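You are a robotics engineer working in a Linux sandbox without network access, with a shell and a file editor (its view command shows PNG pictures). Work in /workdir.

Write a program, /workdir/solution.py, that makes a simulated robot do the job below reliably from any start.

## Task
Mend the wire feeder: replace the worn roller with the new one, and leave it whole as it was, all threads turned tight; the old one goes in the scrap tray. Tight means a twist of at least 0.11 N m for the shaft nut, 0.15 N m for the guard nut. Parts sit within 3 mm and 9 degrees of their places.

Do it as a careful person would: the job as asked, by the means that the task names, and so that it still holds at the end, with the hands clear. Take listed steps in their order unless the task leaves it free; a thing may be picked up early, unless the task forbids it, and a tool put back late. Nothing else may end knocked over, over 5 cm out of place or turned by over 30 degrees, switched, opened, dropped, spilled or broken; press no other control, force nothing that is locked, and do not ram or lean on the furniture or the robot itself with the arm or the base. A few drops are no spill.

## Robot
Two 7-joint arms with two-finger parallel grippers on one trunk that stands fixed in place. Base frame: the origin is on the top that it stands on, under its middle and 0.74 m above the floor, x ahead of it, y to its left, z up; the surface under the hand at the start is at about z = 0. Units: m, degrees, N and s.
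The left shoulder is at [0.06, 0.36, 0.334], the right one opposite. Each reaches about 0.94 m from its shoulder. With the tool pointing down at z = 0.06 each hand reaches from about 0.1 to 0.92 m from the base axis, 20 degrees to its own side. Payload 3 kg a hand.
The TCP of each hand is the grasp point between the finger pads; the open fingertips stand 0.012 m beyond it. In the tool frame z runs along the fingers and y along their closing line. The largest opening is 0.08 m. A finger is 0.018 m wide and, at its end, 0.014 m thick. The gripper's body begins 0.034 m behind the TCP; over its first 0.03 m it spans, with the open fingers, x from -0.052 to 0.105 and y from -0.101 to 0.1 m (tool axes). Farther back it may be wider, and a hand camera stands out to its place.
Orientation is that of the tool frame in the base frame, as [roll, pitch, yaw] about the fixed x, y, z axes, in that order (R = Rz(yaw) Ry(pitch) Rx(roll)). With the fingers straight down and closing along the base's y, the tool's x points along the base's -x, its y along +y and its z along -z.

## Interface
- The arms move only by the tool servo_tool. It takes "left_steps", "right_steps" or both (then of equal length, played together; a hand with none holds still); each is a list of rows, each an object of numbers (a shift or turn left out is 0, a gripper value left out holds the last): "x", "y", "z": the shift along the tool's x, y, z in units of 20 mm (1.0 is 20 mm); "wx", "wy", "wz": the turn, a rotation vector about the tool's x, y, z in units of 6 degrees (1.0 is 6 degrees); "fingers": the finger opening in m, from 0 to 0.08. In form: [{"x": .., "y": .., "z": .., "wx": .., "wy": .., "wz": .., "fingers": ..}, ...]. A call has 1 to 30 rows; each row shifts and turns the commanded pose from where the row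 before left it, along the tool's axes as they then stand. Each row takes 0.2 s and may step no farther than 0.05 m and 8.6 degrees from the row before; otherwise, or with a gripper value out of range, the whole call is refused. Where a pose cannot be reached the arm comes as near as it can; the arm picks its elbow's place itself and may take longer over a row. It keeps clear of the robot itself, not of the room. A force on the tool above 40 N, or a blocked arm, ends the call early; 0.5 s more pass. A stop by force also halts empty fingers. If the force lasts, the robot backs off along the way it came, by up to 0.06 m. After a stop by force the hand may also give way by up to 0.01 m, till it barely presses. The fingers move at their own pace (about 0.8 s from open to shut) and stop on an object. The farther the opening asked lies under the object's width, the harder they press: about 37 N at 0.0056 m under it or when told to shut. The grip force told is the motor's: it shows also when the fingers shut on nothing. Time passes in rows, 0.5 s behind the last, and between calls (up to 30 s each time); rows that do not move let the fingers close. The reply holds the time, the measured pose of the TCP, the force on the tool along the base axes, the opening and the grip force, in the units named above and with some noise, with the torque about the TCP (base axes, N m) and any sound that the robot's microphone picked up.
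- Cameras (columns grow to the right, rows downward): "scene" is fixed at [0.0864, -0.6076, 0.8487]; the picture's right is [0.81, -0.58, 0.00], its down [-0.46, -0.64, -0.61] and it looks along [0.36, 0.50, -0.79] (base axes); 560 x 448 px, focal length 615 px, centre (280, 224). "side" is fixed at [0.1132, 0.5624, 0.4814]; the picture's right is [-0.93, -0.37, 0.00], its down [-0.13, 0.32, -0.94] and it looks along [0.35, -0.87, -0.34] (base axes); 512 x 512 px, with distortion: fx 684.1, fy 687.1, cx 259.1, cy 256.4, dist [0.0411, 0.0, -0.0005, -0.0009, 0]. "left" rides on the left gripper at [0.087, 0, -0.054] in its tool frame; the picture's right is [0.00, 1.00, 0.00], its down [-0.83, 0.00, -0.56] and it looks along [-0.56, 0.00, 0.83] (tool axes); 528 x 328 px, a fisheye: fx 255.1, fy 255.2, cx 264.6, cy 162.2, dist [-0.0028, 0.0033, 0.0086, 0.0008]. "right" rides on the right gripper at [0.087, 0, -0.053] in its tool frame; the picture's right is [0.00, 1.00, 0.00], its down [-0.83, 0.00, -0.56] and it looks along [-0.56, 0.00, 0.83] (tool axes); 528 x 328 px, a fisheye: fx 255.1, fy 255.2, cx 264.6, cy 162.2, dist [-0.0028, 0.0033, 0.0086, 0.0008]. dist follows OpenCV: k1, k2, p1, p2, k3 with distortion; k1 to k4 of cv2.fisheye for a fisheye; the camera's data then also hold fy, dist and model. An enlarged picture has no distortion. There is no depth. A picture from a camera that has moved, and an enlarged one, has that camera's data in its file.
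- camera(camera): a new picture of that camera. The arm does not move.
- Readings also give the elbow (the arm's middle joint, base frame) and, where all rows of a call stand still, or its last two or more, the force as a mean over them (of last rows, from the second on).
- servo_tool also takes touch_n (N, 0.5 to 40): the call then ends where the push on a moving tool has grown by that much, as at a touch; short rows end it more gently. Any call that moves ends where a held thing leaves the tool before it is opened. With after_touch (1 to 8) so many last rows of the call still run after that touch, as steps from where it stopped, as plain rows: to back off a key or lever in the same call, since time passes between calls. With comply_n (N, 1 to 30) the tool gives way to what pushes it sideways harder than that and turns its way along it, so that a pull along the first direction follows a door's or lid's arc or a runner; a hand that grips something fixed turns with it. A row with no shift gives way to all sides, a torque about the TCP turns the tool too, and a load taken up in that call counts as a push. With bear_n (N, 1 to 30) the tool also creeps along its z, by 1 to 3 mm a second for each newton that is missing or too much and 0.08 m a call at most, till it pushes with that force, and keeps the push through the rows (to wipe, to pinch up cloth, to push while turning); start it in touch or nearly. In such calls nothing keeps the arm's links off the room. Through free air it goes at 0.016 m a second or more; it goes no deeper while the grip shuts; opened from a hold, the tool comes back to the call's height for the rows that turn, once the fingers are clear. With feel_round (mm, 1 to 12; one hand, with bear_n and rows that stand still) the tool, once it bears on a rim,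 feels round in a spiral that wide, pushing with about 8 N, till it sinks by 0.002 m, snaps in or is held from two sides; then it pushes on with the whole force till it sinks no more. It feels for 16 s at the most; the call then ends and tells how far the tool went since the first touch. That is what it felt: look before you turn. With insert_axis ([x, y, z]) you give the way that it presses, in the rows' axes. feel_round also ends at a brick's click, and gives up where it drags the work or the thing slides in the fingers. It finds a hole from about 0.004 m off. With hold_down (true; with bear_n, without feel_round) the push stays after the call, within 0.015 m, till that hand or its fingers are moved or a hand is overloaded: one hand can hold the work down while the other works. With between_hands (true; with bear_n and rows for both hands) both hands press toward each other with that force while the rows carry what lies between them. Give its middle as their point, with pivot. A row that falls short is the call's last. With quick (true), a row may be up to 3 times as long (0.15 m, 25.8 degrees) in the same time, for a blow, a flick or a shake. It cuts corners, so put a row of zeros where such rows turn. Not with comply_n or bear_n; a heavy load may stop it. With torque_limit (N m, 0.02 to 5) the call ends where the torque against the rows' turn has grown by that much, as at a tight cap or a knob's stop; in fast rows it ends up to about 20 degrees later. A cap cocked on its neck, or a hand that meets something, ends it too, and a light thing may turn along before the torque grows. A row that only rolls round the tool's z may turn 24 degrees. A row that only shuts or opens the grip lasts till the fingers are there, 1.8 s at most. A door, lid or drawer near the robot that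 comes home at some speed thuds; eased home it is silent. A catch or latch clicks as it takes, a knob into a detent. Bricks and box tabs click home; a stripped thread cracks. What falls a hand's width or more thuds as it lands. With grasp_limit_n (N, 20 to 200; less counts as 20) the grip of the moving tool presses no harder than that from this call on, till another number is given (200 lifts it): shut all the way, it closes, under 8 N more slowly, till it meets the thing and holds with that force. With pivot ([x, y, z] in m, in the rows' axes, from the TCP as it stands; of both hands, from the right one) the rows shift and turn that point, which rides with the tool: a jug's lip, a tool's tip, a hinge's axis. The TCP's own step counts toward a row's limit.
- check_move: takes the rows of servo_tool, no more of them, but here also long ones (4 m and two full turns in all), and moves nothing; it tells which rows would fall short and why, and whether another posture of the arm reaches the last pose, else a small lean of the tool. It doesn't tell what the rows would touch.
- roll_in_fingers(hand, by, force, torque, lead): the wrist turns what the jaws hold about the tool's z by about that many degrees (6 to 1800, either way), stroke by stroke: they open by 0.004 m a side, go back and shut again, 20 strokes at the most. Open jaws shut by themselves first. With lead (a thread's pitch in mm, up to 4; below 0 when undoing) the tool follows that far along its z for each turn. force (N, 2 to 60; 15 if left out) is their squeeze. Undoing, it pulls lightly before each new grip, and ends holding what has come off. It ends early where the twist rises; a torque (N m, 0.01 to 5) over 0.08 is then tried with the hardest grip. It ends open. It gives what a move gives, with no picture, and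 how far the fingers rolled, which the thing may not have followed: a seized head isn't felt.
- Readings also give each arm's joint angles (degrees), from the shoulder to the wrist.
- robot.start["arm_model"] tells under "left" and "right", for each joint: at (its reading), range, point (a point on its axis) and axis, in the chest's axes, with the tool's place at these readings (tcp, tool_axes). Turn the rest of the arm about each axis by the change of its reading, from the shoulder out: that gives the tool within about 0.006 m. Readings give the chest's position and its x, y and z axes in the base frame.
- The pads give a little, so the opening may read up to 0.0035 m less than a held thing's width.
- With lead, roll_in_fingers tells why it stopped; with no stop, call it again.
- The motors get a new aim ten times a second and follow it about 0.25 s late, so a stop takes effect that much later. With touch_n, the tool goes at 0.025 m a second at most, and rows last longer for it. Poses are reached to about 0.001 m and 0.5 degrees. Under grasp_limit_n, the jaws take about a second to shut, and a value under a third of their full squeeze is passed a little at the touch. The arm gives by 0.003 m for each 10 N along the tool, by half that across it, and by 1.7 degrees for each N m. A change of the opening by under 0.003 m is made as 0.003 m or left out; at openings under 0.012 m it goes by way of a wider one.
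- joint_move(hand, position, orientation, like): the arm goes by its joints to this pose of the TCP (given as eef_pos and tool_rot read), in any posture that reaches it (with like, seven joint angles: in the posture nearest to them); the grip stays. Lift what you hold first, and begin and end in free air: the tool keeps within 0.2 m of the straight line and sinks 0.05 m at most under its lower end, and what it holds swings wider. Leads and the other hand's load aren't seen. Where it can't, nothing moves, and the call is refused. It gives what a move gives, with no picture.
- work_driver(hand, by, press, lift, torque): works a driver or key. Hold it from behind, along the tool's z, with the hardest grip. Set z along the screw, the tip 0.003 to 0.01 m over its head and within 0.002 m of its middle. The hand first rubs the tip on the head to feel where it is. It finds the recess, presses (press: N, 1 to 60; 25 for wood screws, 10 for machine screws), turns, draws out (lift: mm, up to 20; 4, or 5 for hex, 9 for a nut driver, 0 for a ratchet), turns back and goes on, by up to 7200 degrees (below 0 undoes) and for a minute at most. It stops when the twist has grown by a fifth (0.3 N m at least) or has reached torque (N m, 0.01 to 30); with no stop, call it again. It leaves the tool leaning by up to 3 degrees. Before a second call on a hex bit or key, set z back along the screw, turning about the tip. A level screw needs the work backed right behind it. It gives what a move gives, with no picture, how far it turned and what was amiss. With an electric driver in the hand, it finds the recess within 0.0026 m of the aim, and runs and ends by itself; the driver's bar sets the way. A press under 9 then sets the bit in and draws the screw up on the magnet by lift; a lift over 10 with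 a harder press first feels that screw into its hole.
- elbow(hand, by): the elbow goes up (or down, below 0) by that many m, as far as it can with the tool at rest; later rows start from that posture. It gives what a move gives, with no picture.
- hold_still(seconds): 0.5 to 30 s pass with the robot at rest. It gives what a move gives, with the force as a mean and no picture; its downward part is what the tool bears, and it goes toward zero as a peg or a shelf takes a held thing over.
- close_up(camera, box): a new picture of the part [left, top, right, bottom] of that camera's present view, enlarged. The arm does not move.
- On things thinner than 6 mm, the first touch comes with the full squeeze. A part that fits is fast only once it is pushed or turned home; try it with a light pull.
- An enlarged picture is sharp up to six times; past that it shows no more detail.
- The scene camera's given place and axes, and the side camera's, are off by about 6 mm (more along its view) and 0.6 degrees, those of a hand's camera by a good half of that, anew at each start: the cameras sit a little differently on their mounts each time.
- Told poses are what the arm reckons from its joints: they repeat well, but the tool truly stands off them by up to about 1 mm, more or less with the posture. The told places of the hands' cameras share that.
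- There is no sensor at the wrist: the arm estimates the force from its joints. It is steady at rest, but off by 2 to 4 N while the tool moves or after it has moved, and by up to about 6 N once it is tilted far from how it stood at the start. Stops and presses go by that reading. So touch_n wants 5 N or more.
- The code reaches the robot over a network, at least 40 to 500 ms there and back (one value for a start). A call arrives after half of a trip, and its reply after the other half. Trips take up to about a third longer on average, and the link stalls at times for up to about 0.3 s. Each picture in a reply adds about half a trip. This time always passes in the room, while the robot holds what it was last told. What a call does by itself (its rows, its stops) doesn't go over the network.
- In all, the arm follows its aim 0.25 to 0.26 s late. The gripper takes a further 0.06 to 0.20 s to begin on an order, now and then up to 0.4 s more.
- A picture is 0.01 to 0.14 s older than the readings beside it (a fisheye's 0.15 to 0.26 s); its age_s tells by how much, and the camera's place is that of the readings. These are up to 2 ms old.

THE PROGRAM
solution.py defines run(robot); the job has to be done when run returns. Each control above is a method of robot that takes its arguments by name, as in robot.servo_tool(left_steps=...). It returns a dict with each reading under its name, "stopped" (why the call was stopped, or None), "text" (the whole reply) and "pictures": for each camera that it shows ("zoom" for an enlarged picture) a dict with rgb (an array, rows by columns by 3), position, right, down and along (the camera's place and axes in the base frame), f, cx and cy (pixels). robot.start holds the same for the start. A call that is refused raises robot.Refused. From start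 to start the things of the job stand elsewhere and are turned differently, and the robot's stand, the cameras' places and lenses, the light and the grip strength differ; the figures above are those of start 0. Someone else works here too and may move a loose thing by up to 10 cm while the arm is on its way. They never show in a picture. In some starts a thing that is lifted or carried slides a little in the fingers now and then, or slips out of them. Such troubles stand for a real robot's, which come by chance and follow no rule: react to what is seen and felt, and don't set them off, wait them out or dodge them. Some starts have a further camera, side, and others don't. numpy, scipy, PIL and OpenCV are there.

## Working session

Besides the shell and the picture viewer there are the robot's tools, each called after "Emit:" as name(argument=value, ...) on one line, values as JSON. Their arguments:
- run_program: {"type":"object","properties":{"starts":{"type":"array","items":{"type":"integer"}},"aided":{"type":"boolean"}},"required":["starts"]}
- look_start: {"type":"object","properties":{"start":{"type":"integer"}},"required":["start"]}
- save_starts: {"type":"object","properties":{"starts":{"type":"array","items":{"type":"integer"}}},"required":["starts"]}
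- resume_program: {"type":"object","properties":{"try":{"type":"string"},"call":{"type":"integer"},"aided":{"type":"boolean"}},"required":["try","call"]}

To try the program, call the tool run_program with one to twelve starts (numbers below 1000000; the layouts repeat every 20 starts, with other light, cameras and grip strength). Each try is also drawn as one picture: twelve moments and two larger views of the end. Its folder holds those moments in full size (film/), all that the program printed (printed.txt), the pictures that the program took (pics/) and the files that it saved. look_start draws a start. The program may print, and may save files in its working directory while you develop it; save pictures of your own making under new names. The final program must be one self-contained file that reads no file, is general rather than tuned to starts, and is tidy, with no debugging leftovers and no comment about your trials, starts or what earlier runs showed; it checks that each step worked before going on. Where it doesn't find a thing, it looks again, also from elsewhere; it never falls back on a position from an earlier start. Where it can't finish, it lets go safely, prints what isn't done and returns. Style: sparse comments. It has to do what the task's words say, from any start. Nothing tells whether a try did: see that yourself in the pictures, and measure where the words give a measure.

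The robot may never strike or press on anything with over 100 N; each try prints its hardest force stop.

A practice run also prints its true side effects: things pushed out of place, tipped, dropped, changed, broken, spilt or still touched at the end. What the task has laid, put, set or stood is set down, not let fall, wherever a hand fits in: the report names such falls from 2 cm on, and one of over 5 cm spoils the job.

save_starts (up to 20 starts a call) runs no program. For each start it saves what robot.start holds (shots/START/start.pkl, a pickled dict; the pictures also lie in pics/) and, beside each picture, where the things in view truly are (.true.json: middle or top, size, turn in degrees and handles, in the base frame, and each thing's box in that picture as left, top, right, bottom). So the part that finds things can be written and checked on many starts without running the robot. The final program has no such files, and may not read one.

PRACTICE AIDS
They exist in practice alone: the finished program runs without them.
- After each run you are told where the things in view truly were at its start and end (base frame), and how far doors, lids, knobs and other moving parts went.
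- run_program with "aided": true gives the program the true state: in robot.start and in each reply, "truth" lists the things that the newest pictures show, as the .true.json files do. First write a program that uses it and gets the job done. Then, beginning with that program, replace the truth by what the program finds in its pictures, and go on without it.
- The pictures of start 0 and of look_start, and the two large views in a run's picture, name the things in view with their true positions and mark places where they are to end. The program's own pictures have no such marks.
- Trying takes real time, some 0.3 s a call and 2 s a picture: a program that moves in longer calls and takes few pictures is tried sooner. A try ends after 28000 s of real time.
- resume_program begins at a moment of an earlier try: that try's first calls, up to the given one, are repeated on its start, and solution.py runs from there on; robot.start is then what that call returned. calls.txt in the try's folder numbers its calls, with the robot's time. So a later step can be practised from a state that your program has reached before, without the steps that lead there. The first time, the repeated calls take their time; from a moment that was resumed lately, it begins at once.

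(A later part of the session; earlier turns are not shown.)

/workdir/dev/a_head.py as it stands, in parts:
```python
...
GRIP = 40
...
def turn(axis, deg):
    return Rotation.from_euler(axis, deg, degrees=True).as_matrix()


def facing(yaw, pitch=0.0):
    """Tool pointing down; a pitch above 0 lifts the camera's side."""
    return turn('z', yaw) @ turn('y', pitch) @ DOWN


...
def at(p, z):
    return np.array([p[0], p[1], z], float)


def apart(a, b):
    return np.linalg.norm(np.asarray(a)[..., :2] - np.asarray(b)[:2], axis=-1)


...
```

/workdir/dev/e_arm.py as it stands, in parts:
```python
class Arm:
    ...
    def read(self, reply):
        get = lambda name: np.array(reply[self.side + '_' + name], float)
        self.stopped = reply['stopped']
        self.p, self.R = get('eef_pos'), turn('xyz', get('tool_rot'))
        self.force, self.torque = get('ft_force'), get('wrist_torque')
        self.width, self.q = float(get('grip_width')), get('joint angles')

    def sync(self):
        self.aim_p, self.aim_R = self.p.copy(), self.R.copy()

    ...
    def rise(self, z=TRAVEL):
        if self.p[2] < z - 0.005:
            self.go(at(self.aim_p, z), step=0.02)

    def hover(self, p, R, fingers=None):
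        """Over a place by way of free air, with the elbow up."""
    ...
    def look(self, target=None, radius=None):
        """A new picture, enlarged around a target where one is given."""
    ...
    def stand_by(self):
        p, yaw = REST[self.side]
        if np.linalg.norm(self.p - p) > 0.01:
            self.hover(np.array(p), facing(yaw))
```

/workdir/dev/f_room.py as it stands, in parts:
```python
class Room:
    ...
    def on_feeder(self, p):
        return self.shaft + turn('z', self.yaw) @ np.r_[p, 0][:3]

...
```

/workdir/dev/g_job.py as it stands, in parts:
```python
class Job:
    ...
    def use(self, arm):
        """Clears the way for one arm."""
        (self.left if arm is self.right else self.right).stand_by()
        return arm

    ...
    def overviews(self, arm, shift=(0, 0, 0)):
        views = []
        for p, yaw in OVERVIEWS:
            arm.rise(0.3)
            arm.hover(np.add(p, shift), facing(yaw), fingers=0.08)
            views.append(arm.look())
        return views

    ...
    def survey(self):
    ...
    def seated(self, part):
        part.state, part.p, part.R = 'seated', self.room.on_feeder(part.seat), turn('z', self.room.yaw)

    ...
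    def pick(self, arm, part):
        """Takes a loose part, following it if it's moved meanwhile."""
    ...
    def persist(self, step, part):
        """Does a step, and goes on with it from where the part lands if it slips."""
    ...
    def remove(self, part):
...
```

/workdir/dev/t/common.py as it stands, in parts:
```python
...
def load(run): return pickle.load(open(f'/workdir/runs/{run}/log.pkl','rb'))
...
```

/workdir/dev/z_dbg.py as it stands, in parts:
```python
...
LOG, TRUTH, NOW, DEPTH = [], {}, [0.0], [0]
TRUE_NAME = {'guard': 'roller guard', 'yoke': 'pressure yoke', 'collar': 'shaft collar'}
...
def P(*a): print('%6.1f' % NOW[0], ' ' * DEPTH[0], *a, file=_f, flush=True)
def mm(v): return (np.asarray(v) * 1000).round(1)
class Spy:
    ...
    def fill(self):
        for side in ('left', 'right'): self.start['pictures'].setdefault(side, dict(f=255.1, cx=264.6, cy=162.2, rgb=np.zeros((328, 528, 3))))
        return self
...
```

```bash
cd /workdir; cat dev/z_dbg.py dev/x_stress.py dev/mk.sh dev/lg.sh dev/ed.py dev/t/common.py
```

```text
# ---- development logging
import pickle, traceback, time as _time
_f = open('log.txt', 'w')
LOG, TRUTH, NOW, DEPTH = [], {}, [0.0], [0]
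TRUE_NAME = {'guard': 'roller guard', 'yoke': 'pressure yoke', 'collar': 'shaft collar'}
np.set_printoptions(precision=4, suppress=True, linewidth=250)
def P(*a): print('%6.1f' % NOW[0], ' ' * DEPTH[0], *a, file=_f, flush=True)
def mm(v): return (np.asarray(v) * 1000).round(1)
class Spy:
    def __init__(self, robot): self._r = robot; self.start = robot.start; self.Refused = robot.Refused; self.n = 0; self.upd(robot.start)
    def fill(self):
        for side in ('left', 'right'): self.start['pictures'].setdefault(side, dict(f=255.1, cx=264.6, cy=162.2, rgb=np.zeros((328, 528, 3))))
        return self
    def upd(self, r):
        NOW[0] = r.get('time', NOW[0])
        for t in r.get('truth') or []:
            t['c'] = np.array(t.get('centre', t.get('top'))); t['t'] = NOW[0]; TRUTH[t['name']] = t
    def __getattr__(self, name):
        def call(**kw):
            self.n += 1
            r = getattr(self._r, name)(**kw); self.upd(r)
            if name == 'check_move':
                if 'short' in r['text']: P('   no reach:', r['text'][29:110])
            elif r.get('stopped') and ('as much as was asked' not in r['stopped']): P('   #%d' % self.n, name, 'STOP', r['stopped'][:150])
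            return r
        return call
def tr(part):
    t = TRUTH.get(TRUE_NAME.get(part.name, part.name))
    return 'true %s y%s t%s' % (mm(t['c']).astype(int), t['yaw'], t.get('tilt')) if t else 'true ?'
def brief(a):
    if isinstance(a, Part): return a.name
    if isinstance(a, Arm): return a.side[0].upper()
    if isinstance(a, np.ndarray): return 'y%.0f/p%.0f' % (heading(a), pitch_of(a)) if a.ndim == 2 else str(mm(a))
    if isinstance(a, tuple): return '(' + ' '.join(map(brief, a)) + ')'
    if isinstance(a, list): return '[%d]' % len(a)
    if isinstance(a, float): return '%.4f' % a
    return str(a)
def spy(cls, name, enter=False):
    f = getattr(cls, name)
    def g(self, *a, **k):
        if enter: P('>', name, *map(brief, a), '#%d' % SPY.n)
        DEPTH[0] += 1
        try: r = f(self, *a, **k)
        finally: DEPTH[0] -= 1
        arm = next((x for x in (self, *a) if isinstance(x, Arm)), None); part = next((x for x in a if isinstance(x, Part)), None)
        if not enter or r is not None:
            P(name, *([] if enter else map(brief, a)), '->', brief(r), *(['| tcp', mm(arm.p), 'F', arm.force, 'w', arm.width] if arm and name not in ('choose', 'inspect') else []), *(['| est', mm(part.p), '%.0f' % heading(part.R), tr(part)] if part and part.p is not None and name != 'choose' else []))
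        return r
    setattr(cls, name, g)
for n in ('remove', 'fit', 'fetch', 'search', 'pick', 'slide_on', 'unscrew', 'screw_down', 'scrap', 'park'): spy(Job, n, True)
for n in ('measure_feeder', 'inspect', 'choose', 'close_on', 'set_down', 'twist_of', 'height_of', 'still_there', 'draw_up', 'find_tray_again'): spy(Job, n)
spy(Arm, 'lower'); spy(Arm, 'swing_to')
_look = Arm.look
def look(self, *a):
    v = _look(self, *a)
    pic = dict(v.pic); pic['rgb'] = cv2.imencode('.jpg', pic['rgb'], [1, 95])[1]
    LOG.append(dict(t=NOW[0], n=SPY.n, pic=pic, R=self.R.copy(), p=self.p.copy(), w=self.width, fix=self.fix.copy(), white=np.ones(3) if self.white is None else self.white.copy(), side=self.side, args=a, truth={k: dict(t) for k, t in TRUTH.items()}))
    return v
Arm.look = look
_roll = Arm.roll
def roll(self, by, first=0.0):
    z = self.p[2]; _roll(self, by, first)
    if abs(by) > 100 and self.width < 0.027: P('roll %d dz %.1f' % (by, (self.p[2] - z) * 1e3), mm(self.p), 'F', self.force, 'Tz', self.torque[2], 'w', self.width, self.q.round().astype(int), *[tr(p) for p in (JOB.guard_nut, JOB.shaft_nut) if apart(JOB.room.on_feeder(p.seat), self.p) < 0.01])
Arm.roll = roll
def recover(self, part):
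    P('SLIP', part.name, mm(part.p)); print('slip', part.name, end='; ')
    self.use(self.left)
    self.left.rise(); self.left.wait(2.0); self.overviews(self.left); P(tr(part))
    t = TRUTH[TRUE_NAME.get(part.name, part.name)]; c = t['c']
    for yaw in (-180, -90, 0):
        self.left.hover(at(c, 0.17), facing(yaw)); self.left.look(c, 0.05)
    seat = self.room.on_feeder(part.seat); up = t['foot_top_z'][0] - seat[2]
    P('LANDED', part.name, tr(part), 'from seat', mm(c - seat))
    if apart(c, seat) < 0.003 and t['tilt'] < 5 and up < 0.008: self.seated(part); part.p[2] += up
    elif t['tilt'] < 5 and c[2] < 0.02: part.state = 'lost'
    else: raise Stuck('odd landing')
Job.recover = recover
def run(robot):
    global SPY, JOB
    SPY = Spy(robot).fill(); JOB = Job(SPY)
    try:
        JOB.work(); print('DONE', end='')
    except Exception as e:
        P(traceback.format_exc()); print('FAIL', repr(e), end='')
    finally:
        P('end', mm(JOB.room.shaft) if JOB.room.shaft is not None else None, JOB.room.yaw); pickle.dump(LOG, open('log.pkl', 'wb'))
def recover(self, part):
    P('SLIP', part.name, mm(part.p))
    self.use(self.left); self.left.rise(); self.left.wait(2.0); self.overviews(self.left)
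    t = TRUTH[TRUE_NAME.get(part.name, part.name)]; c = t['c']
    for yaw in (-180, -90, 0):
        self.left.hover(at(c, 0.17), facing(yaw)); self.left.look(c, 0.05)
    seat = self.room.on_feeder(part.seat); up = t['foot_top_z'][0] - seat[2]
    P('LANDED', part.name, tr(part), 'from seat', mm(c - seat)); print('slip %s from z%d to %s tilt %s;' % (part.name, part.p[2] * 1e3, mm(c - seat).astype(int), t['tilt']), end=' ')
    if apart(c, seat) < 0.003 and t['tilt'] < 5 and up < 0.008: self.seated(part); part.p[2] += up
    elif t['tilt'] < 5 and c[2] < 0.02 or t['tilt'] > 175 and part in (self.new, self.worn, self.collar): part.state = 'lost'; self.search(part)
    else: part.state = 'gone'; raise Stuck('odd landing')
Job.recover = recover
def run(robot):
    global SPY, JOB
    SPY = Spy(robot).fill(); JOB = J = Job(SPY); n = [0]
    def shuffle(part):
        J.pick(J.left, part); n[0] += 1; J.left.hover(J.room.shaft, facing(-90)); J.park(J.left, part)
    def attempt(f, part):
        try: J.persist(f, part)
        except Stuck as e: P('STUCK', e); print(e, end='; '); part.state = 'gone'
    try:
        J.survey()
        for part in J.parts[:2]: J.persist(J.remove, part)
        for k in range(4): J.persist(J.remove, J.yoke); J.right.stand_by(); J.persist(J.fit, J.yoke)
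        for part in J.parts[2:5]: J.persist(J.remove, part)
        for k in range(3):
            for part in (J.new, J.collar, J.shaft_nut, J.guard, J.guard_nut):
                if part.state != 'gone': attempt(shuffle, part)
        print('DONE', n, end='')
    except Exception as e:
        P(traceback.format_exc()); print('FAIL', repr(e), end='')
    finally:
        pickle.dump(LOG, open('log.pkl', 'wb'))
cd /workdir/dev; cat a_head.py b_view.py c_find.py d_part.py e_arm.py f_room.py g_job.py > ../solution.py
for k in "$@"; do cat $k.py >> ../solution.py; done
python3 -m pyflakes ../solution.py 2>/dev/null | grep -v redefin; python3 -m py_compile ../solution.py
# usage: lg.sh run from_pattern [n]
sed -n "/$2/,\$p" /workdir/runs/$1/log.txt | grep -v "roll -\?[0-9]\|close_on L .* nut -> True\|^ *File\|^    [a-z]\|\^^\|Traceback" | sed 's/  */ /g; s/\[ /[/g; s/ \]/]/g' | cut -c1-${4:-170} | head -${3:-40}
import re
class F:
    def __init__(self,n): self.p='/workdir/dev/%s.py'%n; self.s=open(self.p).read()
    def __enter__(self): return self
    def __exit__(self,t,*a):
        if t is None: open(self.p,'w').write(self.s)
    def sub(self,name,new):
        m=re.search(r'^    def %s\(.*?(?=\n    def |\n    # |\n\ndef |\n\nclass |\Z)'%name, self.s, re.S|re.M); assert m,name
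        self.s=self.s[:m.start()]+(new.strip('\n')+'\n' if new else '')+self.s[m.end()+(0 if new else 1):]
    def fn(self,name,new):
        m=re.search(r'^def %s\(.*?(?=\n\n\S|\Z)'%name, self.s, re.S|re.M); assert m,name
        self.s=self.s[:m.start()]+new.strip('\n')+'\n'+self.s[m.end():]
    def rep(self,a,b):
        assert self.s.count(a)>=1,a
        self.s=self.s.replace(a,b)
import sys,pickle,glob,numpy as np,cv2
sys.path.insert(0,'/workdir/dev')
from lm import sheet
np.set_printoptions(precision=4,suppress=True,linewidth=200)
def load(run): return pickle.load(open(f'/workdir/runs/{run}/log.pkl','rb'))
def truth(L):
    T={}
    for l in L:
        for t in l.get('truth') or []: T.setdefault(t['name'],t)
    return T
ST=[1,2,3,4,9,11,12,13,15,16,18,19]
def src(*n): return ''.join(open(f'/workdir/dev/{k}.py').read() for k in n)
def rgb_of(l): return cv2.imdecode(l['pic']['rgb'],1)
def view_of(l,View):
    pic=dict(l['pic']); pic['rgb']=rgb_of(l); return View(pic,l['R'],l['w'],l['fix'],l['white'])
def near(L,t): return min(L,key=lambda l:abs(l['t']-t))
```

View /workdir/start0/pics/000_scene.png

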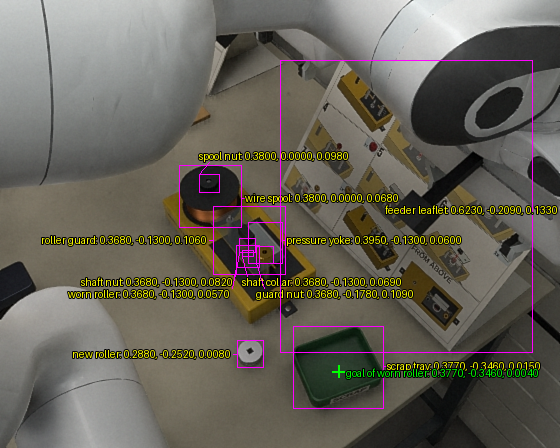

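```bash
cd /workdir; ls runs/030_start100; cat runs/030_start100/printed.txt | head; bash dev/lg.sh 030_start100 "measure_feeder" 140 150; cat dev/lm.py
```

```text
calls.txt
film
film.png
log.pkl
log.txt
pics
printed.txt
solution.py
DONE 27.1 measure_feeder -> True
 27.1 > search L new roller [3] #21
 34.3 inspect L new roller [288.5 -255. 0.] 0.0200 -> True | est [288.5 -252.4 0.] 86 true [288 -252 8] y86.0 t0
 34.3 > remove guard nut #25
 34.3 > unscrew L guard nut #25
 41.3 lower 0.1188 -> False | tcp [367.7 -177. 119.] F [-0.4 1.6 2.] w 0.036
 128.8 draw_up L guard nut -> None | tcp [368. -177. 169.9] F [1.1 0.3 -1.5] w 0.024 | est [367.8 -177.4 105.] -0 true [367 -177 159] y150.0 t0
 128.8 > park L guard nut #78
 128.8 choose L [24] guard nut 4 -> ([258.4 -130.1 20.4] y-15/p-0 0.0355)
 135.8 lower 0.0144 -> True | tcp [258.6 -130.4 20.2] F [-0.2 0.5 2.4] w 0.024
 139.0 set_down L guard nut ([258.4 -130.1 20.4] y-15/p-0 0.0355) -> True | tcp [259. -130.2 170.3] F [-0.3 -1.1 -0.8] w 0.0351 | est [258.2 -130.2 0.
 139.0 > remove guard #84
 144.1 lower 0.1160 -> False | tcp [367.5 -129.5 116.6] F [-1.5 0.9 3.7] w 0.0249
 145.3 close_on L guard -> True | tcp [367.6 -129.5 116.7] F [-1.6 1. 4.5] w 0.0132 | est [368.1 -129.4 95.] -0 true [367 -130 106] y-90.0 t0
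 149.9 draw_up L guard -> None | tcp [368.3 -128.9 170.5] F [-0.3 -1. -0.9] w 0.0132 | est [368.1 -129.4 95.] -0 true [368 -129 160] y-90.0 t0
 149.9 > park L guard #91
 149.9 choose L [2] guard 4 -> None
 149.9 choose L [2] guard 4 -> None
 149.9 choose L [2] guard 4 -> None
 149.9 choose L [2] guard 4 -> None
 149.9 choose L [2] guard 4 -> ([226.1 -58. 21.7] y-0/p-0 0.0253)
 158.5 lower 0.0157 -> True | tcp [226.5 -58.5 21.7] F [-1.2 -0.7 4.4] w 0.0132
 161.7 set_down L guard ([226.1 -58. 21.7] y-0/p-0 0.0253) -> True | tcp [226.9 -57.7 169.3] F [-0.6 0.9 -0.4] w 0.0252 | est [226.4 -58.5 0.] 89 true
 161.7 > remove_yoke yoke #97
 174.1 swing_to [395.1 -129.5 220.] y-0/p0 -> True | tcp [394.8 -129.6 220.6] F [-0.6 -1.8 -3.3] w 0.0801
 178.3 lower 0.0800 -> False | tcp [395.2 -129.9 79.7] F [-1.7 0.1 0.4] w 0.0801
 179.8 close_on R yoke -> True | tcp [395.2 -129.9 79.7] F [-1.6 0.2 0.6] w 0.0693 | est [395.1 -129.5 45.] -0 true [395 -129 60] y-90.0 t0
 185.4 draw_up R yoke -> None | tcp [396. -130.6 170.4] F [-0.2 -1.8 -3.3] w 0.0693 | est [395.1 -129.5 45.] -0 true [396 -130 151] y-90.0 t0
 190.5 > remove shaft nut #116
 190.5 > unscrew L shaft nut #116
 200.7 swing_to [368.1 -129.4 220.] y137/p0 -> True | tcp [367.6 -129.7 220.1] F [-1.4 1.4 -1.] w 0.0342
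 204.4 lower 0.0920 -> False | tcp [368. -130.1 91.4] F [-1.5 -0.5 4.9] w 0.0342
 293.3 draw_up L shaft nut -> None | tcp [367.9 -129.4 170.5] F [0.2 0.1 -0.2] w 0.0231 | est [368.1 -129.4 79.] -0 true [368 -129 160] y147.0 t0
 293.3 > park L shaft nut #173
 293.3 choose L [24] shaft nut 4 -> ([257.5 30.5 19.4] y-45/p-0 0.0346)
 299.5 swing_to [257.5 30.5 220.] y-45/p-0 -> True | tcp [258.1 31.1 219.5] F [-0.8 0.8 1.7] w 0.0228
 306.2 lower 0.0134 -> True | tcp [257.5 30.1 18.9] F [-1.5 1. 3.7] w 0.0228
 309.4 set_down L shaft nut ([257.5 30.5 19.4] y-45/p-0 0.0346) -> True | tcp [257.1 30.4 170.4] F [-1.6 0.6 -1.2] w 0.0348 | est [258. 29.6 0.] 177 t
 309.4 > remove collar #183
 314.1 lower 0.0785 -> False | tcp [368.2 -129.2 77.5] F [-3.4 0. 1.7] w 0.027
 315.1 close_on L collar -> True | tcp [368.3 -129.2 77.6] F [-3.2 0.1 1.9] w 0.015 | est [368.1 -129.4 65.] -0 true [368 -130 69] y-90.0 t0
 320.0 draw_up L collar -> None | tcp [368.4 -128.8 169.8] F [0.1 -0.4 0.2] w 0.015 | est [368.1 -129.4 65.] -0 true [368 -130 161] y-90.0 t0
 320.0 > park L collar #190
 320.0 choose L [24] collar 4 -> ([370. 134.2 12.6] y-90/p0 0.0268)
 327.6 lower 0.0066 -> True | tcp [370.1 134.4 12.7] F [-1.8 -0.5 1.5] w 0.015
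 330.9 set_down L collar ([370. 134.2 12.6] y-90/p0 0.0268) -> True | tcp [370.4 135.2 171.] F [0.6 -2. -1.3] w 0.027 | est [370.2 134.2 0.] -0 true [
 330.9 > remove worn roller #196
 337.6 lower 0.0680 -> False | tcp [368.4 -129. 68.5] F [0. 0.3 2.8] w 0.0489
 339.1 close_on L worn roller -> True | tcp [367.9 -129.4 67.1] F [-0.6 1.7 2.8] w 0.0375 | est [368.1 -129.4 49.] -0 true [368 -130 57] y-90.0 t0
 345.7 draw_up L worn roller -> None | tcp [368.6 -129.5 170.5] F [1. 1.5 -1.7] w 0.0375 | est [368.1 -129.4 49.] -0 true [369 -130 160] y-90.0 t0
 345.7 > scrap L worn roller #203
 348.6 choose L [1008] worn roller -> ([378. -346. 22.1] y-61/p-0 0.0454)
 356.2 lower 0.0161 -> True | tcp [377.9 -345.8 24.8] F [-0.5 1.2 1.5] w 0.0375
 358.1 lower 0.0161 -> True | tcp [377.8 -345.9 22.2] F [-0.3 0.5 3.6] w 0.0375
 361.8 set_down L worn roller ([378. -346. 22.1] y-61/p-0 0.0454) -> True | tcp [378.2 -345.4 170.6] F [-2.1 0.4 -0.5] w 0.0456 | est [377.8 -345.9 4.
 361.8 > fit new roller #213
 361.8 > pick L new roller #213
 361.8 choose L [336] new roller -> ([288.5 -252.4 19.] y-94/p0 0.0514)
 364.9 inspect L new roller [288.5 -252.4 0.] 0.0120 -> True | est [288.7 -252.2 0.] 86 true [288 -252 8] y86.0 t0
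 368.1 still_there L new roller -> True | tcp [288.6 -252.9 50.9] F [-0.6 -2.6 2.4] w 0.0516 | est [288.7 -252.2 0.] 86 true [288 -252 8] y86.0 t0
 371.1 lower 0.0190 -> False | tcp [288.7 -252.3 19.5] F [0.8 -1. 2.1] w 0.0516
 372.3 close_on L new roller -> True | tcp [288.8 -252.5 19.4] F [0.7 -1.3 1.9] w 0.0375 | est [288.7 -252.2 0.] 86 true [289 -252 8] y86.0 t0
 374.5 > slide_on L new roller #224
 380.4 lower 0.0644 -> True | tcp [367.6 -129.8 90.7] F [-1. 0.1 1.3] w 0.0375
 386.8 #229 servo_tool STOP stopped in row 5 (left hand): it sank and bears again, or is held from two sides; the commanded pose is now the measured o
 386.8 slide_on -> True | tcp [367.6 -129.9 68.4] F [1.1 -0.9 0.9] w 0.0375 | est [288.7 -252.2 0.] 86 true [368 -129 57] y90.0 t0
 393.0 lower 0.0810 -> False | tcp [368.3 -128.8 80.6] F [-0.6 -0.3 3.7] w 0.0105
 395.2 lower 0.0720 -> True | tcp [368.5 -128.8 77.1] F [-4.1 -1.3 2.9] w 0.0105
 396.8 height_of L new roller -> 0.0001 | tcp [367.6 -129.3 169.9] F [-0.8 -2.4 0.8] w 0.0105 | est [368.1 -129.4 49.] -0 true [368 -130 57] y90.0 t0
 396.8 > fit collar #236
 396.8 > pick L collar #236
 396.8 choose L [336] collar -> ([370.1 134.2 13.7] y-90/p0 0.0288)
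 400.3 inspect L collar [370.2 134.2 0.] 0.0120 -> True | est [370.8 133.2 0.] 0 true [370 134 4] y-90.0 t0
 403.5 still_there L collar -> True | tcp [371.2 133.6 46.1] F [-0.9 -0.5 2.6] w 0.0285 | est [370.8 133.2 0.] 0 true [370 134 4] y-90.0 t0
 406.4 lower 0.0137 -> False | tcp [370.8 133. 14.1] F [0. 0.4 3.5] w 0.0285
 407.8 close_on L collar -> True | tcp [370.7 133.1 14.1] F [0.1 0.5 3.5] w 0.015 | est [370.8 133.2 0.] 0 true [371 134 4] y-90.0 t0
 410.0 > slide_on L collar #247
 415.6 lower 0.0751 -> True | tcp [368.2 -129.6 95.1] F [-1.1 -1.2 2.7] w 0.015
 421.7 #252 servo_tool STOP stopped in row 5 (left hand): it sank and bears again, or is held from two sides; the commanded pose is now the measured o
 421.7 slide_on -> True | tcp [368.6 -131.1 79.1] F [-0.9 0.4 2.] w 0.015 | est [370.8 133.2 0.] 0 true [368 -131 69] y-90.0 t1
 427.9 lower 0.0890 -> False | tcp [368.3 -129.6 89.4] F [-0.1 1.1 2.7] w 0.0096
 430.0 lower 0.0800 -> True | tcp [368.3 -129.3 85.3] F [-0.9 -0.5 4.1] w 0.0096
 431.6 height_of L collar -> 0.0003 | tcp [368.3 -129.5 170.2] F [-0.4 -1.1 -0.7] w 0.0096 | est [368.1 -129.4 65.] -0 true [368 -131 69] y-90.0 t0
 431.6 > fit shaft nut #259
 431.6 > pick L shaft nut #259
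 431.6 choose L [336] shaft nut -> ([258. 29.6 19.] y-48/p0 0.0366)
 434.9 inspect L shaft nut [258. 29.6 0.] 0.0120 -> True | est [258.4 30. 0.] 0 true [258 30 9] y84.0 t0
 438.0 still_there L shaft nut -> True | tcp [258.5 29.8 51.2] F [-1.2 -1.2 3.] w 0.0366 | est [258.4 30. 0.] 0 true [258 30 9] y84.0 t0
 440.9 lower 0.0190 -> False | tcp [258.9 30.2 19.5] F [-0.6 1.6 2.8] w 0.0366
 444.2 > slide_on L shaft nut #270
 449.8 lower 0.0945 -> True | tcp [368.1 -130.6 99.2] F [0.1 1. 3.6] w 0.0231
 449.8 slide_on -> True | tcp [368.1 -130.6 99.2] F [0.1 1. 3.6] w 0.0231 | est [258.4 30. 0.] 0 true [368 -130 88] y41.0 t0
 449.8 > screw_down L shaft nut #274
 553.8 twist_of L -> 0.5790 | tcp [368.2 -129.6 92.4] F [0.6 1. 1.4] w 0.0228
 559.5 lower 0.1070 -> False | tcp [367.8 -129.9 107.4] F [-0.3 0.3 2.] w 0.0
 561.3 lower 0.0980 -> True | tcp [367.9 -130.1 103.7] F [0.2 0.8 2.] w 0.0
 562.7 height_of L shaft nut -> 0.0007 | tcp [368.1 -129.1 169.5] F [-0.4 -1. 0.] w 0.0 | est [368.1 -129.4 73.] -0 true [368 -130 82] y40.0 t0
 562.7 > fit_yoke yoke #355
 570.6 > slide_on R yoke #360
 575.7 lower 0.0757 -> True | tcp [396.2 -129.5 96.9] F [0.4 -1.6 0.3] w 0.0693
 582.2 #365 servo_tool STOP stopped in row 5 (right hand): it sank and bears again, or is held from two sides; the commanded pose is now the measured 
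 582.2 slide_on -> True | tcp [395.5 -130.7 79.9] F [1.7 -1.2 -0.9] w 0.0693 | est [395.1 -129.5 45.] -0 true [395 -130 60] y-90.0 t1
 588.5 lower 0.0920 -> False | tcp [395.1 -129.5 92.2] F [0. -1.4 0.6] w 0.0
 590.8 lower 0.0830 -> True | tcp [395. -129.4 87.7] F [-0.5 -2.1 -0.9] w 0.0
 592.4 height_of R yoke -> -0.0003 | tcp [395. -129.9 170.3] F [-0.4 -0.7 0.1] w 0.0 | est [395.1 -129.5 45.] -0 true [395 -130 60] y-90.0 t0
 597.5 > fit guard #375
 597.5 > pick L guard #375
 597.5 choose L [28] guard -> ([226.4 -58.5 21.] y-1/p0 0.0273)
 604.9 swing_to [226.4 -58.5 220.] y-1/p0 -> True | tcp [226.2 -59. 219.4] F [0. -0.2 2.4] w 0.027
 606.9 inspect L guard [226.4 -58.5 0.] 0.0120 -> True | est [226.2 -58.5 0.] 90 true [227 -59 11] y0.0 t0
 610.3 still_there L guard -> True | tcp [226.2 -59.2 53.1] F [-1.3 -1.1 1.6] w 0.027 | est [226.2 -58.5 0.] 90 true [227 -59 11] y0.0 t0
 613.2 lower 0.0210 -> False | tcp [226.4 -59.3 21.5] F [0.4 0.9 3.8] w 0.027
 614.5 close_on L guard -> True | tcp [226.5 -59.1 21.4] F [-0.4 -0.2 2.9] w 0.0132 | est [226.2 -58.5 0.] 90 true [227 -59 11] y0.0 t0
 616.7 > slide_on L guard #390
 624.6 lower 0.1124 -> True | tcp [368. -129.4 116.6] F [-0.4 -2.2 2.8] w 0.0132
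 624.6 slide_on -> True | tcp [368. -129.4 116.6] F [-0.4 -2.2 2.8] w 0.0132 | est [226.2 -58.5 0.] 90 true [368 -130 107] y-90.0 t1
 630.0 lower 0.1330 -> False | tcp [368.4 -129.8 133.5] F [-0.3 -0.6 3.1] w 0.0
 632.2 lower 0.1240 -> True | tcp [368.5 -130.1 129.1] F [-1. 0.3 2.8] w 0.0
 633.4 height_of L guard -> 0.0001 | tcp [368.3 -129. 170.] F [-2.1 0. 1.1] w 0.0 | est [368.1 -129.4 95.] -0 true [368 -130 106] y-90.0 t0
 633.4 > fit guard nut #401
 633.4 > pick L guard nut #401
 633.4 choose L [336] guard nut -> ([258.2 -130.3 19.8] y-15/p0 0.0375)
 637.5 inspect L guard nut [258.2 -130.2 0.] 0.0120 -> True | est [258.6 -129.6 0.] 0 true [258 -130 10] y119.0 t0
 640.6 still_there L guard nut -> True | tcp [258.4 -130.2 51.8] F [1.8 0.1 6.] w 0.0381 | est [258.6 -129.6 0.] 0 true [258 -130 10] y119.0 t0
 643.5 lower 0.0198 -> False | tcp [258. -129.7 19.8] F [-0.6 0.2 2.9] w 0.0381
 646.7 > slide_on L guard nut #412
 653.0 lower 0.1208 -> True | tcp [368.2 -177.9 125.1] F [1.5 -1.6 2.8] w 0.024
 653.0 slide_on -> True | tcp [368.2 -177.9 125.1] F [1.5 -1.6 2.8] w 0.024 | est [258.6 -129.6 0.] 0 true [368 -178 114] y44.0 t0
 653.0 > screw_down L guard nut #416
 760.8 twist_of L -> 0.4472 | tcp [368.5 -176.9 118.9] F [-1.4 -0.7 1.] w 0.0237
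 766.0 lower 0.1340 -> False | tcp [367.8 -176.7 133.5] F [-2.3 0.3 3.3] w 0.0
 768.1 lower 0.1250 -> True | tcp [367.2 -177.2 130.3] F [-2. 0.3 2.9] w 0.0
 769.2 height_of L guard nut -> 0.0003 | tcp [367.6 -176.8 170.1] F [-0.4 -0.3 1.2] w 0.0 | est [367.8 -177.4 99.] -0 true [368 -178 108] y8.0 t0
 773.2 end [368.1 -129.4 0.] -0.2809651072535045
import sys,pickle,numpy as np,cv2
def sheet(ims,out,cols=4,size=420):
    o=[]
    for tag,im in ims:
        h,w=im.shape[:2]; k=size/max(h,w)
        im=cv2.resize(np.ascontiguousarray(im),(int(w*k),int(h*k)),interpolation=cv2.INTER_AREA)
        c=np.zeros((size,size,3),np.uint8); c[:im.shape[0],:im.shape[1]]=im
        cv2.putText(c,str(tag),(4,16),0,0.5,(0,255,255),1,cv2.LINE_AA); o.append(c)
    while len(o)%cols: o.append(o[0]*0)
    cv2.imwrite(out,np.vstack([np.hstack(o[i:i+cols]) for i in range(0,len(o),cols)])[...,::-1])
if __name__=='__main__':
    L=pickle.load(open(f'runs/{sys.argv[1]}/log.pkl','rb'))
    sheet([(l['tag'],l['pic']['rgb']) for l in L],'m1.png',int(sys.argv[2]) if len(sys.argv)>2 else 4)
```

```bash
cd /workdir; python3 - <<'E'
import sys; sys.path.insert(0,'dev/t')
from common import *
L=load('033_start126')
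for k,t in L[-1]['truth'].items(): print(k,{a:b for a,b in t.items() if a not in('c','t','name')})
E
grep -h "SLIP\|LANDED" runs/0[23]*/log.txt | sed 's/  */ /g' | cut -c1-150
```

```text
new roller {'centre': [0.185, -0.142, 0.008], 'size': [0.038, 0.038, 0.016], 'yaw': -163.0, 'tilt': 0, 'foot_top_z': [0.0, 0.016]}
shaft collar {'centre': [0.368, -0.13, 0.069], 'size': [0.016, 0.016, 0.008], 'yaw': -90.0, 'tilt': 0, 'foot_top_z': [0.065, 0.073]}
pressure yoke {'centre': [0.246, -0.079, 0.014], 'size': [0.07, 0.03, 0.03], 'yaw': -112.0, 'tilt': 58, 'foot_top_z': [-0.007, 0.035]}
roller guard {'centre': [0.215, -0.057, 0.011], 'size': [0.12, 0.056, 0.022], 'yaw': -2.0, 'tilt': 0, 'foot_top_z': [0.0, 0.022]}
shaft nut {'centre': [0.368, -0.13, 0.082], 'size': [0.023, 0.023, 0.018], 'yaw': -90.0, 'tilt': 0, 'foot_top_z': [0.073, 0.091]}
guard nut {'centre': [0.257, -0.13, 0.01], 'size': [0.024, 0.024, 0.019], 'yaw': -128.0, 'tilt': 0, 'foot_top_z': [0.0, 0.019]}
worn roller {'centre': [0.368, -0.13, 0.057], 'size': [0.038, 0.038, 0.016], 'yaw': -90.0, 'tilt': 0, 'foot_top_z': [0.049, 0.065]}
scrap {'top': [0.357, -0.325, 0.004], 'size': [0.104, 0.084], 'yaw': 48.0}
feeder leaflet {'centre': [0.587, -0.114, 0.133], 'size': [0.42, 0.193, 0.265], 'yaw': -77.0, 'tilt': 0, 'foot_top_z': [0.0, 0.265]}
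spool nut {'centre': [0.38, 0.0, 0.098], 'size': [0.031, 0.031, 0.015], 'yaw': -90.0, 'tilt': 0, 'foot_top_z': [0.091, 0.106]}
wire spool {'centre': [0.38, 0.0, 0.068], 'size': [0.097, 0.097, 0.045], 'yaw': -90.0, 'tilt': 0, 'foot_top_z': [0.045, 0.09]}
scrap tray {'centre': [0.357, -0.325, 0.015], 'size': [0.11, 0.09, 0.03], 'yaw': 48.0, 'tilt': 0, 'foot_top_z': [0.0, 0.03]}
centre disc {'centre': [0.475, 0.27, 0.014], 'size': [0.03, 0.03, 0.008], 'yaw': 90.0, 'tilt': 0, 'foot_top_z': [0.01, 0.018]}
stem sleeve {'centre': [0.265, 0.315, 0.028], 'size': [0.016, 0.016, 0.036], 'yaw': 90.0, 'tilt': 0, 'foot_top_z': [0.01, 0.046]}
stem parts board {'centre': [0.375, 0.315, 0.011], 'size': [0.17, 0.28, 0.022], 'yaw': -90.0, 'tilt': 0, 'foot_top_z': [0.0, 0.022]}
spoon leaf {'centre': [0.395, 0.332, 0.034], 'size': [0.095, 0.036, 0.046], 'yaw': -90.0, 'tilt': 1, 'foot_top_z': [0.01, 0.058]}
 179.4 SLIP yoke [ 394.9 -129.8 69. ]
 174.2 SLIP yoke [ 394.3 -129.9 69.4]
 175.5 SLIP yoke [ 345.4 -229.6 69.6]
 208.9 LANDED yoke true [ 344 -230 67] y-90.0 t6 from seat [-1.5 0.4 22. ]
 164.9 SLIP yoke [ 345. -129.9 69.3]
 199.6 LANDED yoke true [ 345 -130 60] y-90.0 t0 from seat [ 0.2 0.1 15. ]
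 216.3 SLIP yoke [ 344.8 -130.2 69.3]
 251.2 LANDED yoke true [ 345 -130 60] y-90.0 t0 from seat [ 0.2 0.1 15. ]
 267.9 SLIP yoke [ 345.4 -130.3 68.6]
 298.6 LANDED yoke true [ 344 -130 60] y-90.0 t2 from seat [-0.8 0.1 15. ]
 315.3 SLIP yoke [ 345.1 -130.9 69.3]
 350.3 LANDED yoke true [ 345 -130 60] y-90.0 t0 from seat [ 0.2 0.1 15. ]
 367.1 SLIP yoke [ 344.7 -130.3 69.2]
 402.1 LANDED yoke true [ 345 -130 60] y-90.0 t0 from seat [ 0.2 0.1 15. ]
 418.8 SLIP yoke [ 345.2 -130. 69.1]
 454.1 LANDED yoke true [ 345 -130 60] y-90.0 t2 from seat [ 0.2 0.1 15. ]
 179.2 SLIP yoke [ 395.4 -129.4 68.9]
 213.1 LANDED yoke true [ 395 -130 60] y-90.0 t1 from seat [ 0.1 -0.4 15. ]
 228.2 SLIP yoke [ 394.8 -129.3 69.3]
 262.9 LANDED yoke true [ 395 -130 60] y-90.0 t0 from seat [ 0.1 -0.4 15. ]
 278.1 SLIP yoke [ 395.3 -129.9 69.2]
 312.6 LANDED yoke true [ 394 -130 60] y-90.0 t3 from seat [-0.9 -0.4 15. ]
 328.4 SLIP yoke [ 394.6 -129.6 69.1]
 362.9 LANDED yoke true [ 395 -130 60] y-90.0 t0 from seat [ 0.1 -0.4 15. ]
 377.8 SLIP yoke [ 395.3 -130.3 68.9]
 411.1 LANDED yoke true [ 395 -130 60] y-90.0 t0 from seat [ 0.1 -0.4 15. ]
 201.1 SLIP yoke [ 395.3 -230.3 69.2]
 245.3 LANDED yoke true [ 395 -230 60] y-90.0 t0 from seat [ 0. -0.2 15. ]
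 266.3 SLIP yoke [ 395.9 -229.1 69.9]
 308.1 LANDED yoke true [ 394 -230 66] y-90.0 t6 from seat [-1. -0.2 21. ]
 175.9 SLIP yoke [ 395.7 -129.7 68.3]
 212.4 LANDED yoke true [ 395 -130 60] y-90.0 t0 from seat [-0.3 0.2 15. ]
 180.5 SLIP yoke [ 395. -179.9 69.5]
 218.2 LANDED yoke true [ 395 -180 60] y-90.0 t0 from seat [ 0.1 0.2 15. ]
 234.7 SLIP yoke [ 394.9 -180.3 69.4]
 270.9 LANDED yoke true [ 395 -180 60] y-90.0 t0 from seat [ 0.1 0.2 15. ]
 287.6 SLIP yoke [ 395.4 -179.9 68.8]
 323.8 LANDED yoke true [ 395 -180 60] y-90.0 t0 from seat [ 0.1 0.2 15. ]
 340.6 SLIP yoke [ 395.1 -180.4 69.2]
 377.1 LANDED yoke true [ 395 -180 60] y-90.0 t0 from seat [ 0.1 0.2 15. ]
 394.0 SLIP yoke [ 395.1 -179.7 69.1]
 430.6 LANDED yoke true [ 394 -180 67] y-90.0 t6 from seat [-0.9 0.2 22. ]
 136.3 SLIP guard nut [ 367.1 -177.6 150.5]
 168.8 LANDED guard nut true [ 311 -317 10] y-178.0 t0 from seat [ -56.4 -139.4 -89. ]
 353.2 SLIP yoke [ 396.5 -231.1 69.8]
 398.1 LANDED yoke true [ 395 -230 60] y-90.0 t0 from seat [-0.1 0.7 15. ]
 464.1 SLIP yoke [ 396.3 -231.1 71.8]
 502.8 LANDED yoke true [ 395 -230 60] y-90.0 t0 from seat [-0.1 0.7 15. ]
1037.1 SLIP guard nut [ 259. -121.8 27.3]
1072.6 LANDED guard nut true [ 258 -120 10] y61.0 t0 from seat [-109.9 158.6 -89. ]
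1310.8 SLIP guard nut [ 256.4 -122.8 150.7]
1353.0 LANDED guard nut true [ 259 -121 10] y52.0 t0 from seat [-108.9 157.6 -89. ]
 483.4 SLIP shaft nut [369.4 133.7 39.7]
 516.7 LANDED shaft nut true [369 133 9] y21.0 t0 from seat [ 1. 263.5 -64. ]
 838.5 SLIP guard nut [ 283.5 -105.9 150.1]
 865.0 LANDED guard nut true [280 -90 13] y124.0 t90 from seat [-87.9 88.5 -86. ]
 878.5 SLIP new roller [ 185.1 -113.6 91.8]
 908.1 LANDED new roller true [ 183 -114 8] y-91.0 t0 from seat [-185. 16.5 -41. ]
 937.8 SLIP new roller [ 183.1 -114.8 92.7]
 970.0 LANDED new roller true [ 180 -113 8] y-92.0 t0 from seat [-188. 17.5 -41. ]
 257.4 SLIP yoke [ 396. -131.1 143.9]
 292.8 LANDED yoke true [246 -79 14] y-112.0 t58 from seat [-149.2 51.1 -31. ]
 826.3 SLIP new roller [ 258.1 -201.5 96.8]
 864.9 LANDED new roller true [ 260 -202 8] y54.0 t0 from seat [-107.9 -71.9 -41. ]
 943.5 SLIP collar [370.2 133.2 39.9]
 980.1 LANDED collar true [371 134 4] y-90.0 t0 from seat [ 3.1 264.1 -61. ]
 370.7 SLIP yoke [ 397. -129.9 63.9]
 411.5 LANDED yoke true [ 395 -130 60] y-90.0 t0 from seat [-0.4 -0.2 15. ]
```

```bash
cd /workdir; cat > dev/y_drop.py <<'E'


# ---- development: injected drops
FUSE = [None]
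_servo = Arm.servo
def servo(self, rows, **how):
    if self.load and FUSE[0] is not None and not how and not any('wz' in r and len(r) == 1 for r in rows):
        if FUSE[0] < len(rows):
            k, FUSE[0] = FUSE[0], None
            rows = [dict(r) for r in rows[:k + 2]]
            rows[k]['fingers'] = min(0.08, self.width + 0.004)
            self.read(self.robot.servo_tool(**{self.side + '_steps': rows}))
            self.sync(); P('INJECT', self.load.name, mm(self.p))
            return _servo(self, [{'fingers': 0.0}], grasp_limit_n=GRIP)
        FUSE[0] -= len(rows)
    return _servo(self, rows, **how)
Arm.servo = servo
E
cat > dev/x_drops.py <<'E'
def recover(self, part):
    arm = self.use(self.left); arm.rise(); n0 = len(LOG); self.overviews(arm)
    t = TRUTH[TRUE_NAME.get(part.name, part.name)]; c = t['c']
    for yaw in (-180, -90, 0):
        arm.hover(at(c, 0.17 + max(0, c[2] - 0.03)), facing(yaw)); arm.look(c, 0.045 + part.reach)
    t = TRUTH[TRUE_NAME.get(part.name, part.name)]; c = t['c']
    CASES.append(dict(part=part.name, n0=n0, truth=dict(t), last=part.p.copy(), parts=[(o.state, o.p.copy(), o.R.copy()) for o in self.parts]))
    print('%s z%d>%s t%s;' % (part.name, part.p[2] * 1e3, mm(c - self.room.shaft).astype(int), t['tilt']), end=' ')
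    seat = self.room.on_feeder(part.seat); up = t['foot_top_z'][0] - seat[2]
    if apart(c, seat) < 0.003 and t['tilt'] < 5 and up < 0.008: self.seated(part); part.p[2] += up; return
    if t['tilt'] < 5: part.state, part.p, part.R = 'loose', at(c, c[2] - part.height / 2), turn('z', t['yaw'] + 90)
    else: part.state, part.p, part.R = 'loose', at(c, c[2] - part.height / 2), turn('z', t['yaw'] + 90)
    raise Gone()
class Gone(Exception): pass
Job.recover = recover
CASES = []
def run(robot):
    global SPY, JOB
    SPY = Spy(robot).fill(); JOB = J = Job(SPY)
    rng = np.random.default_rng(int(robot.start['pictures']['scene']['rgb'].sum()))
    def step(part):
        FUSE[0] = int(rng.integers(0, 6)) if part is not J.new else int(rng.integers(4, 13))
        if part is J.new: J.pick(J.left, part); J.left.hover(J.room.shaft, facing(-90)); J.left.hover(J.room.shaft + [0, 0, 0.2], facing(-90))
        else: J.remove(part)
        if part is J.yoke: J.right.stand_by()
    try:
        J.survey()
        for part in J.parts:
            try: J.persist(step, part)
            except Gone: pass
            except Stuck as e: print(e, end='; ')
    except Exception as e:
        P(traceback.format_exc()); print('FAIL', repr(e), end='')
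    finally:
        pickle.dump(LOG, open('log.pkl', 'wb')); pickle.dump((CASES, {k: v for k, v in vars(J.room).items() if k != 'parts'}), open('cases.pkl', 'wb'))
E
bash dev/mk.sh z_dbg y_drop x_drops
```

```text
(no output)
```

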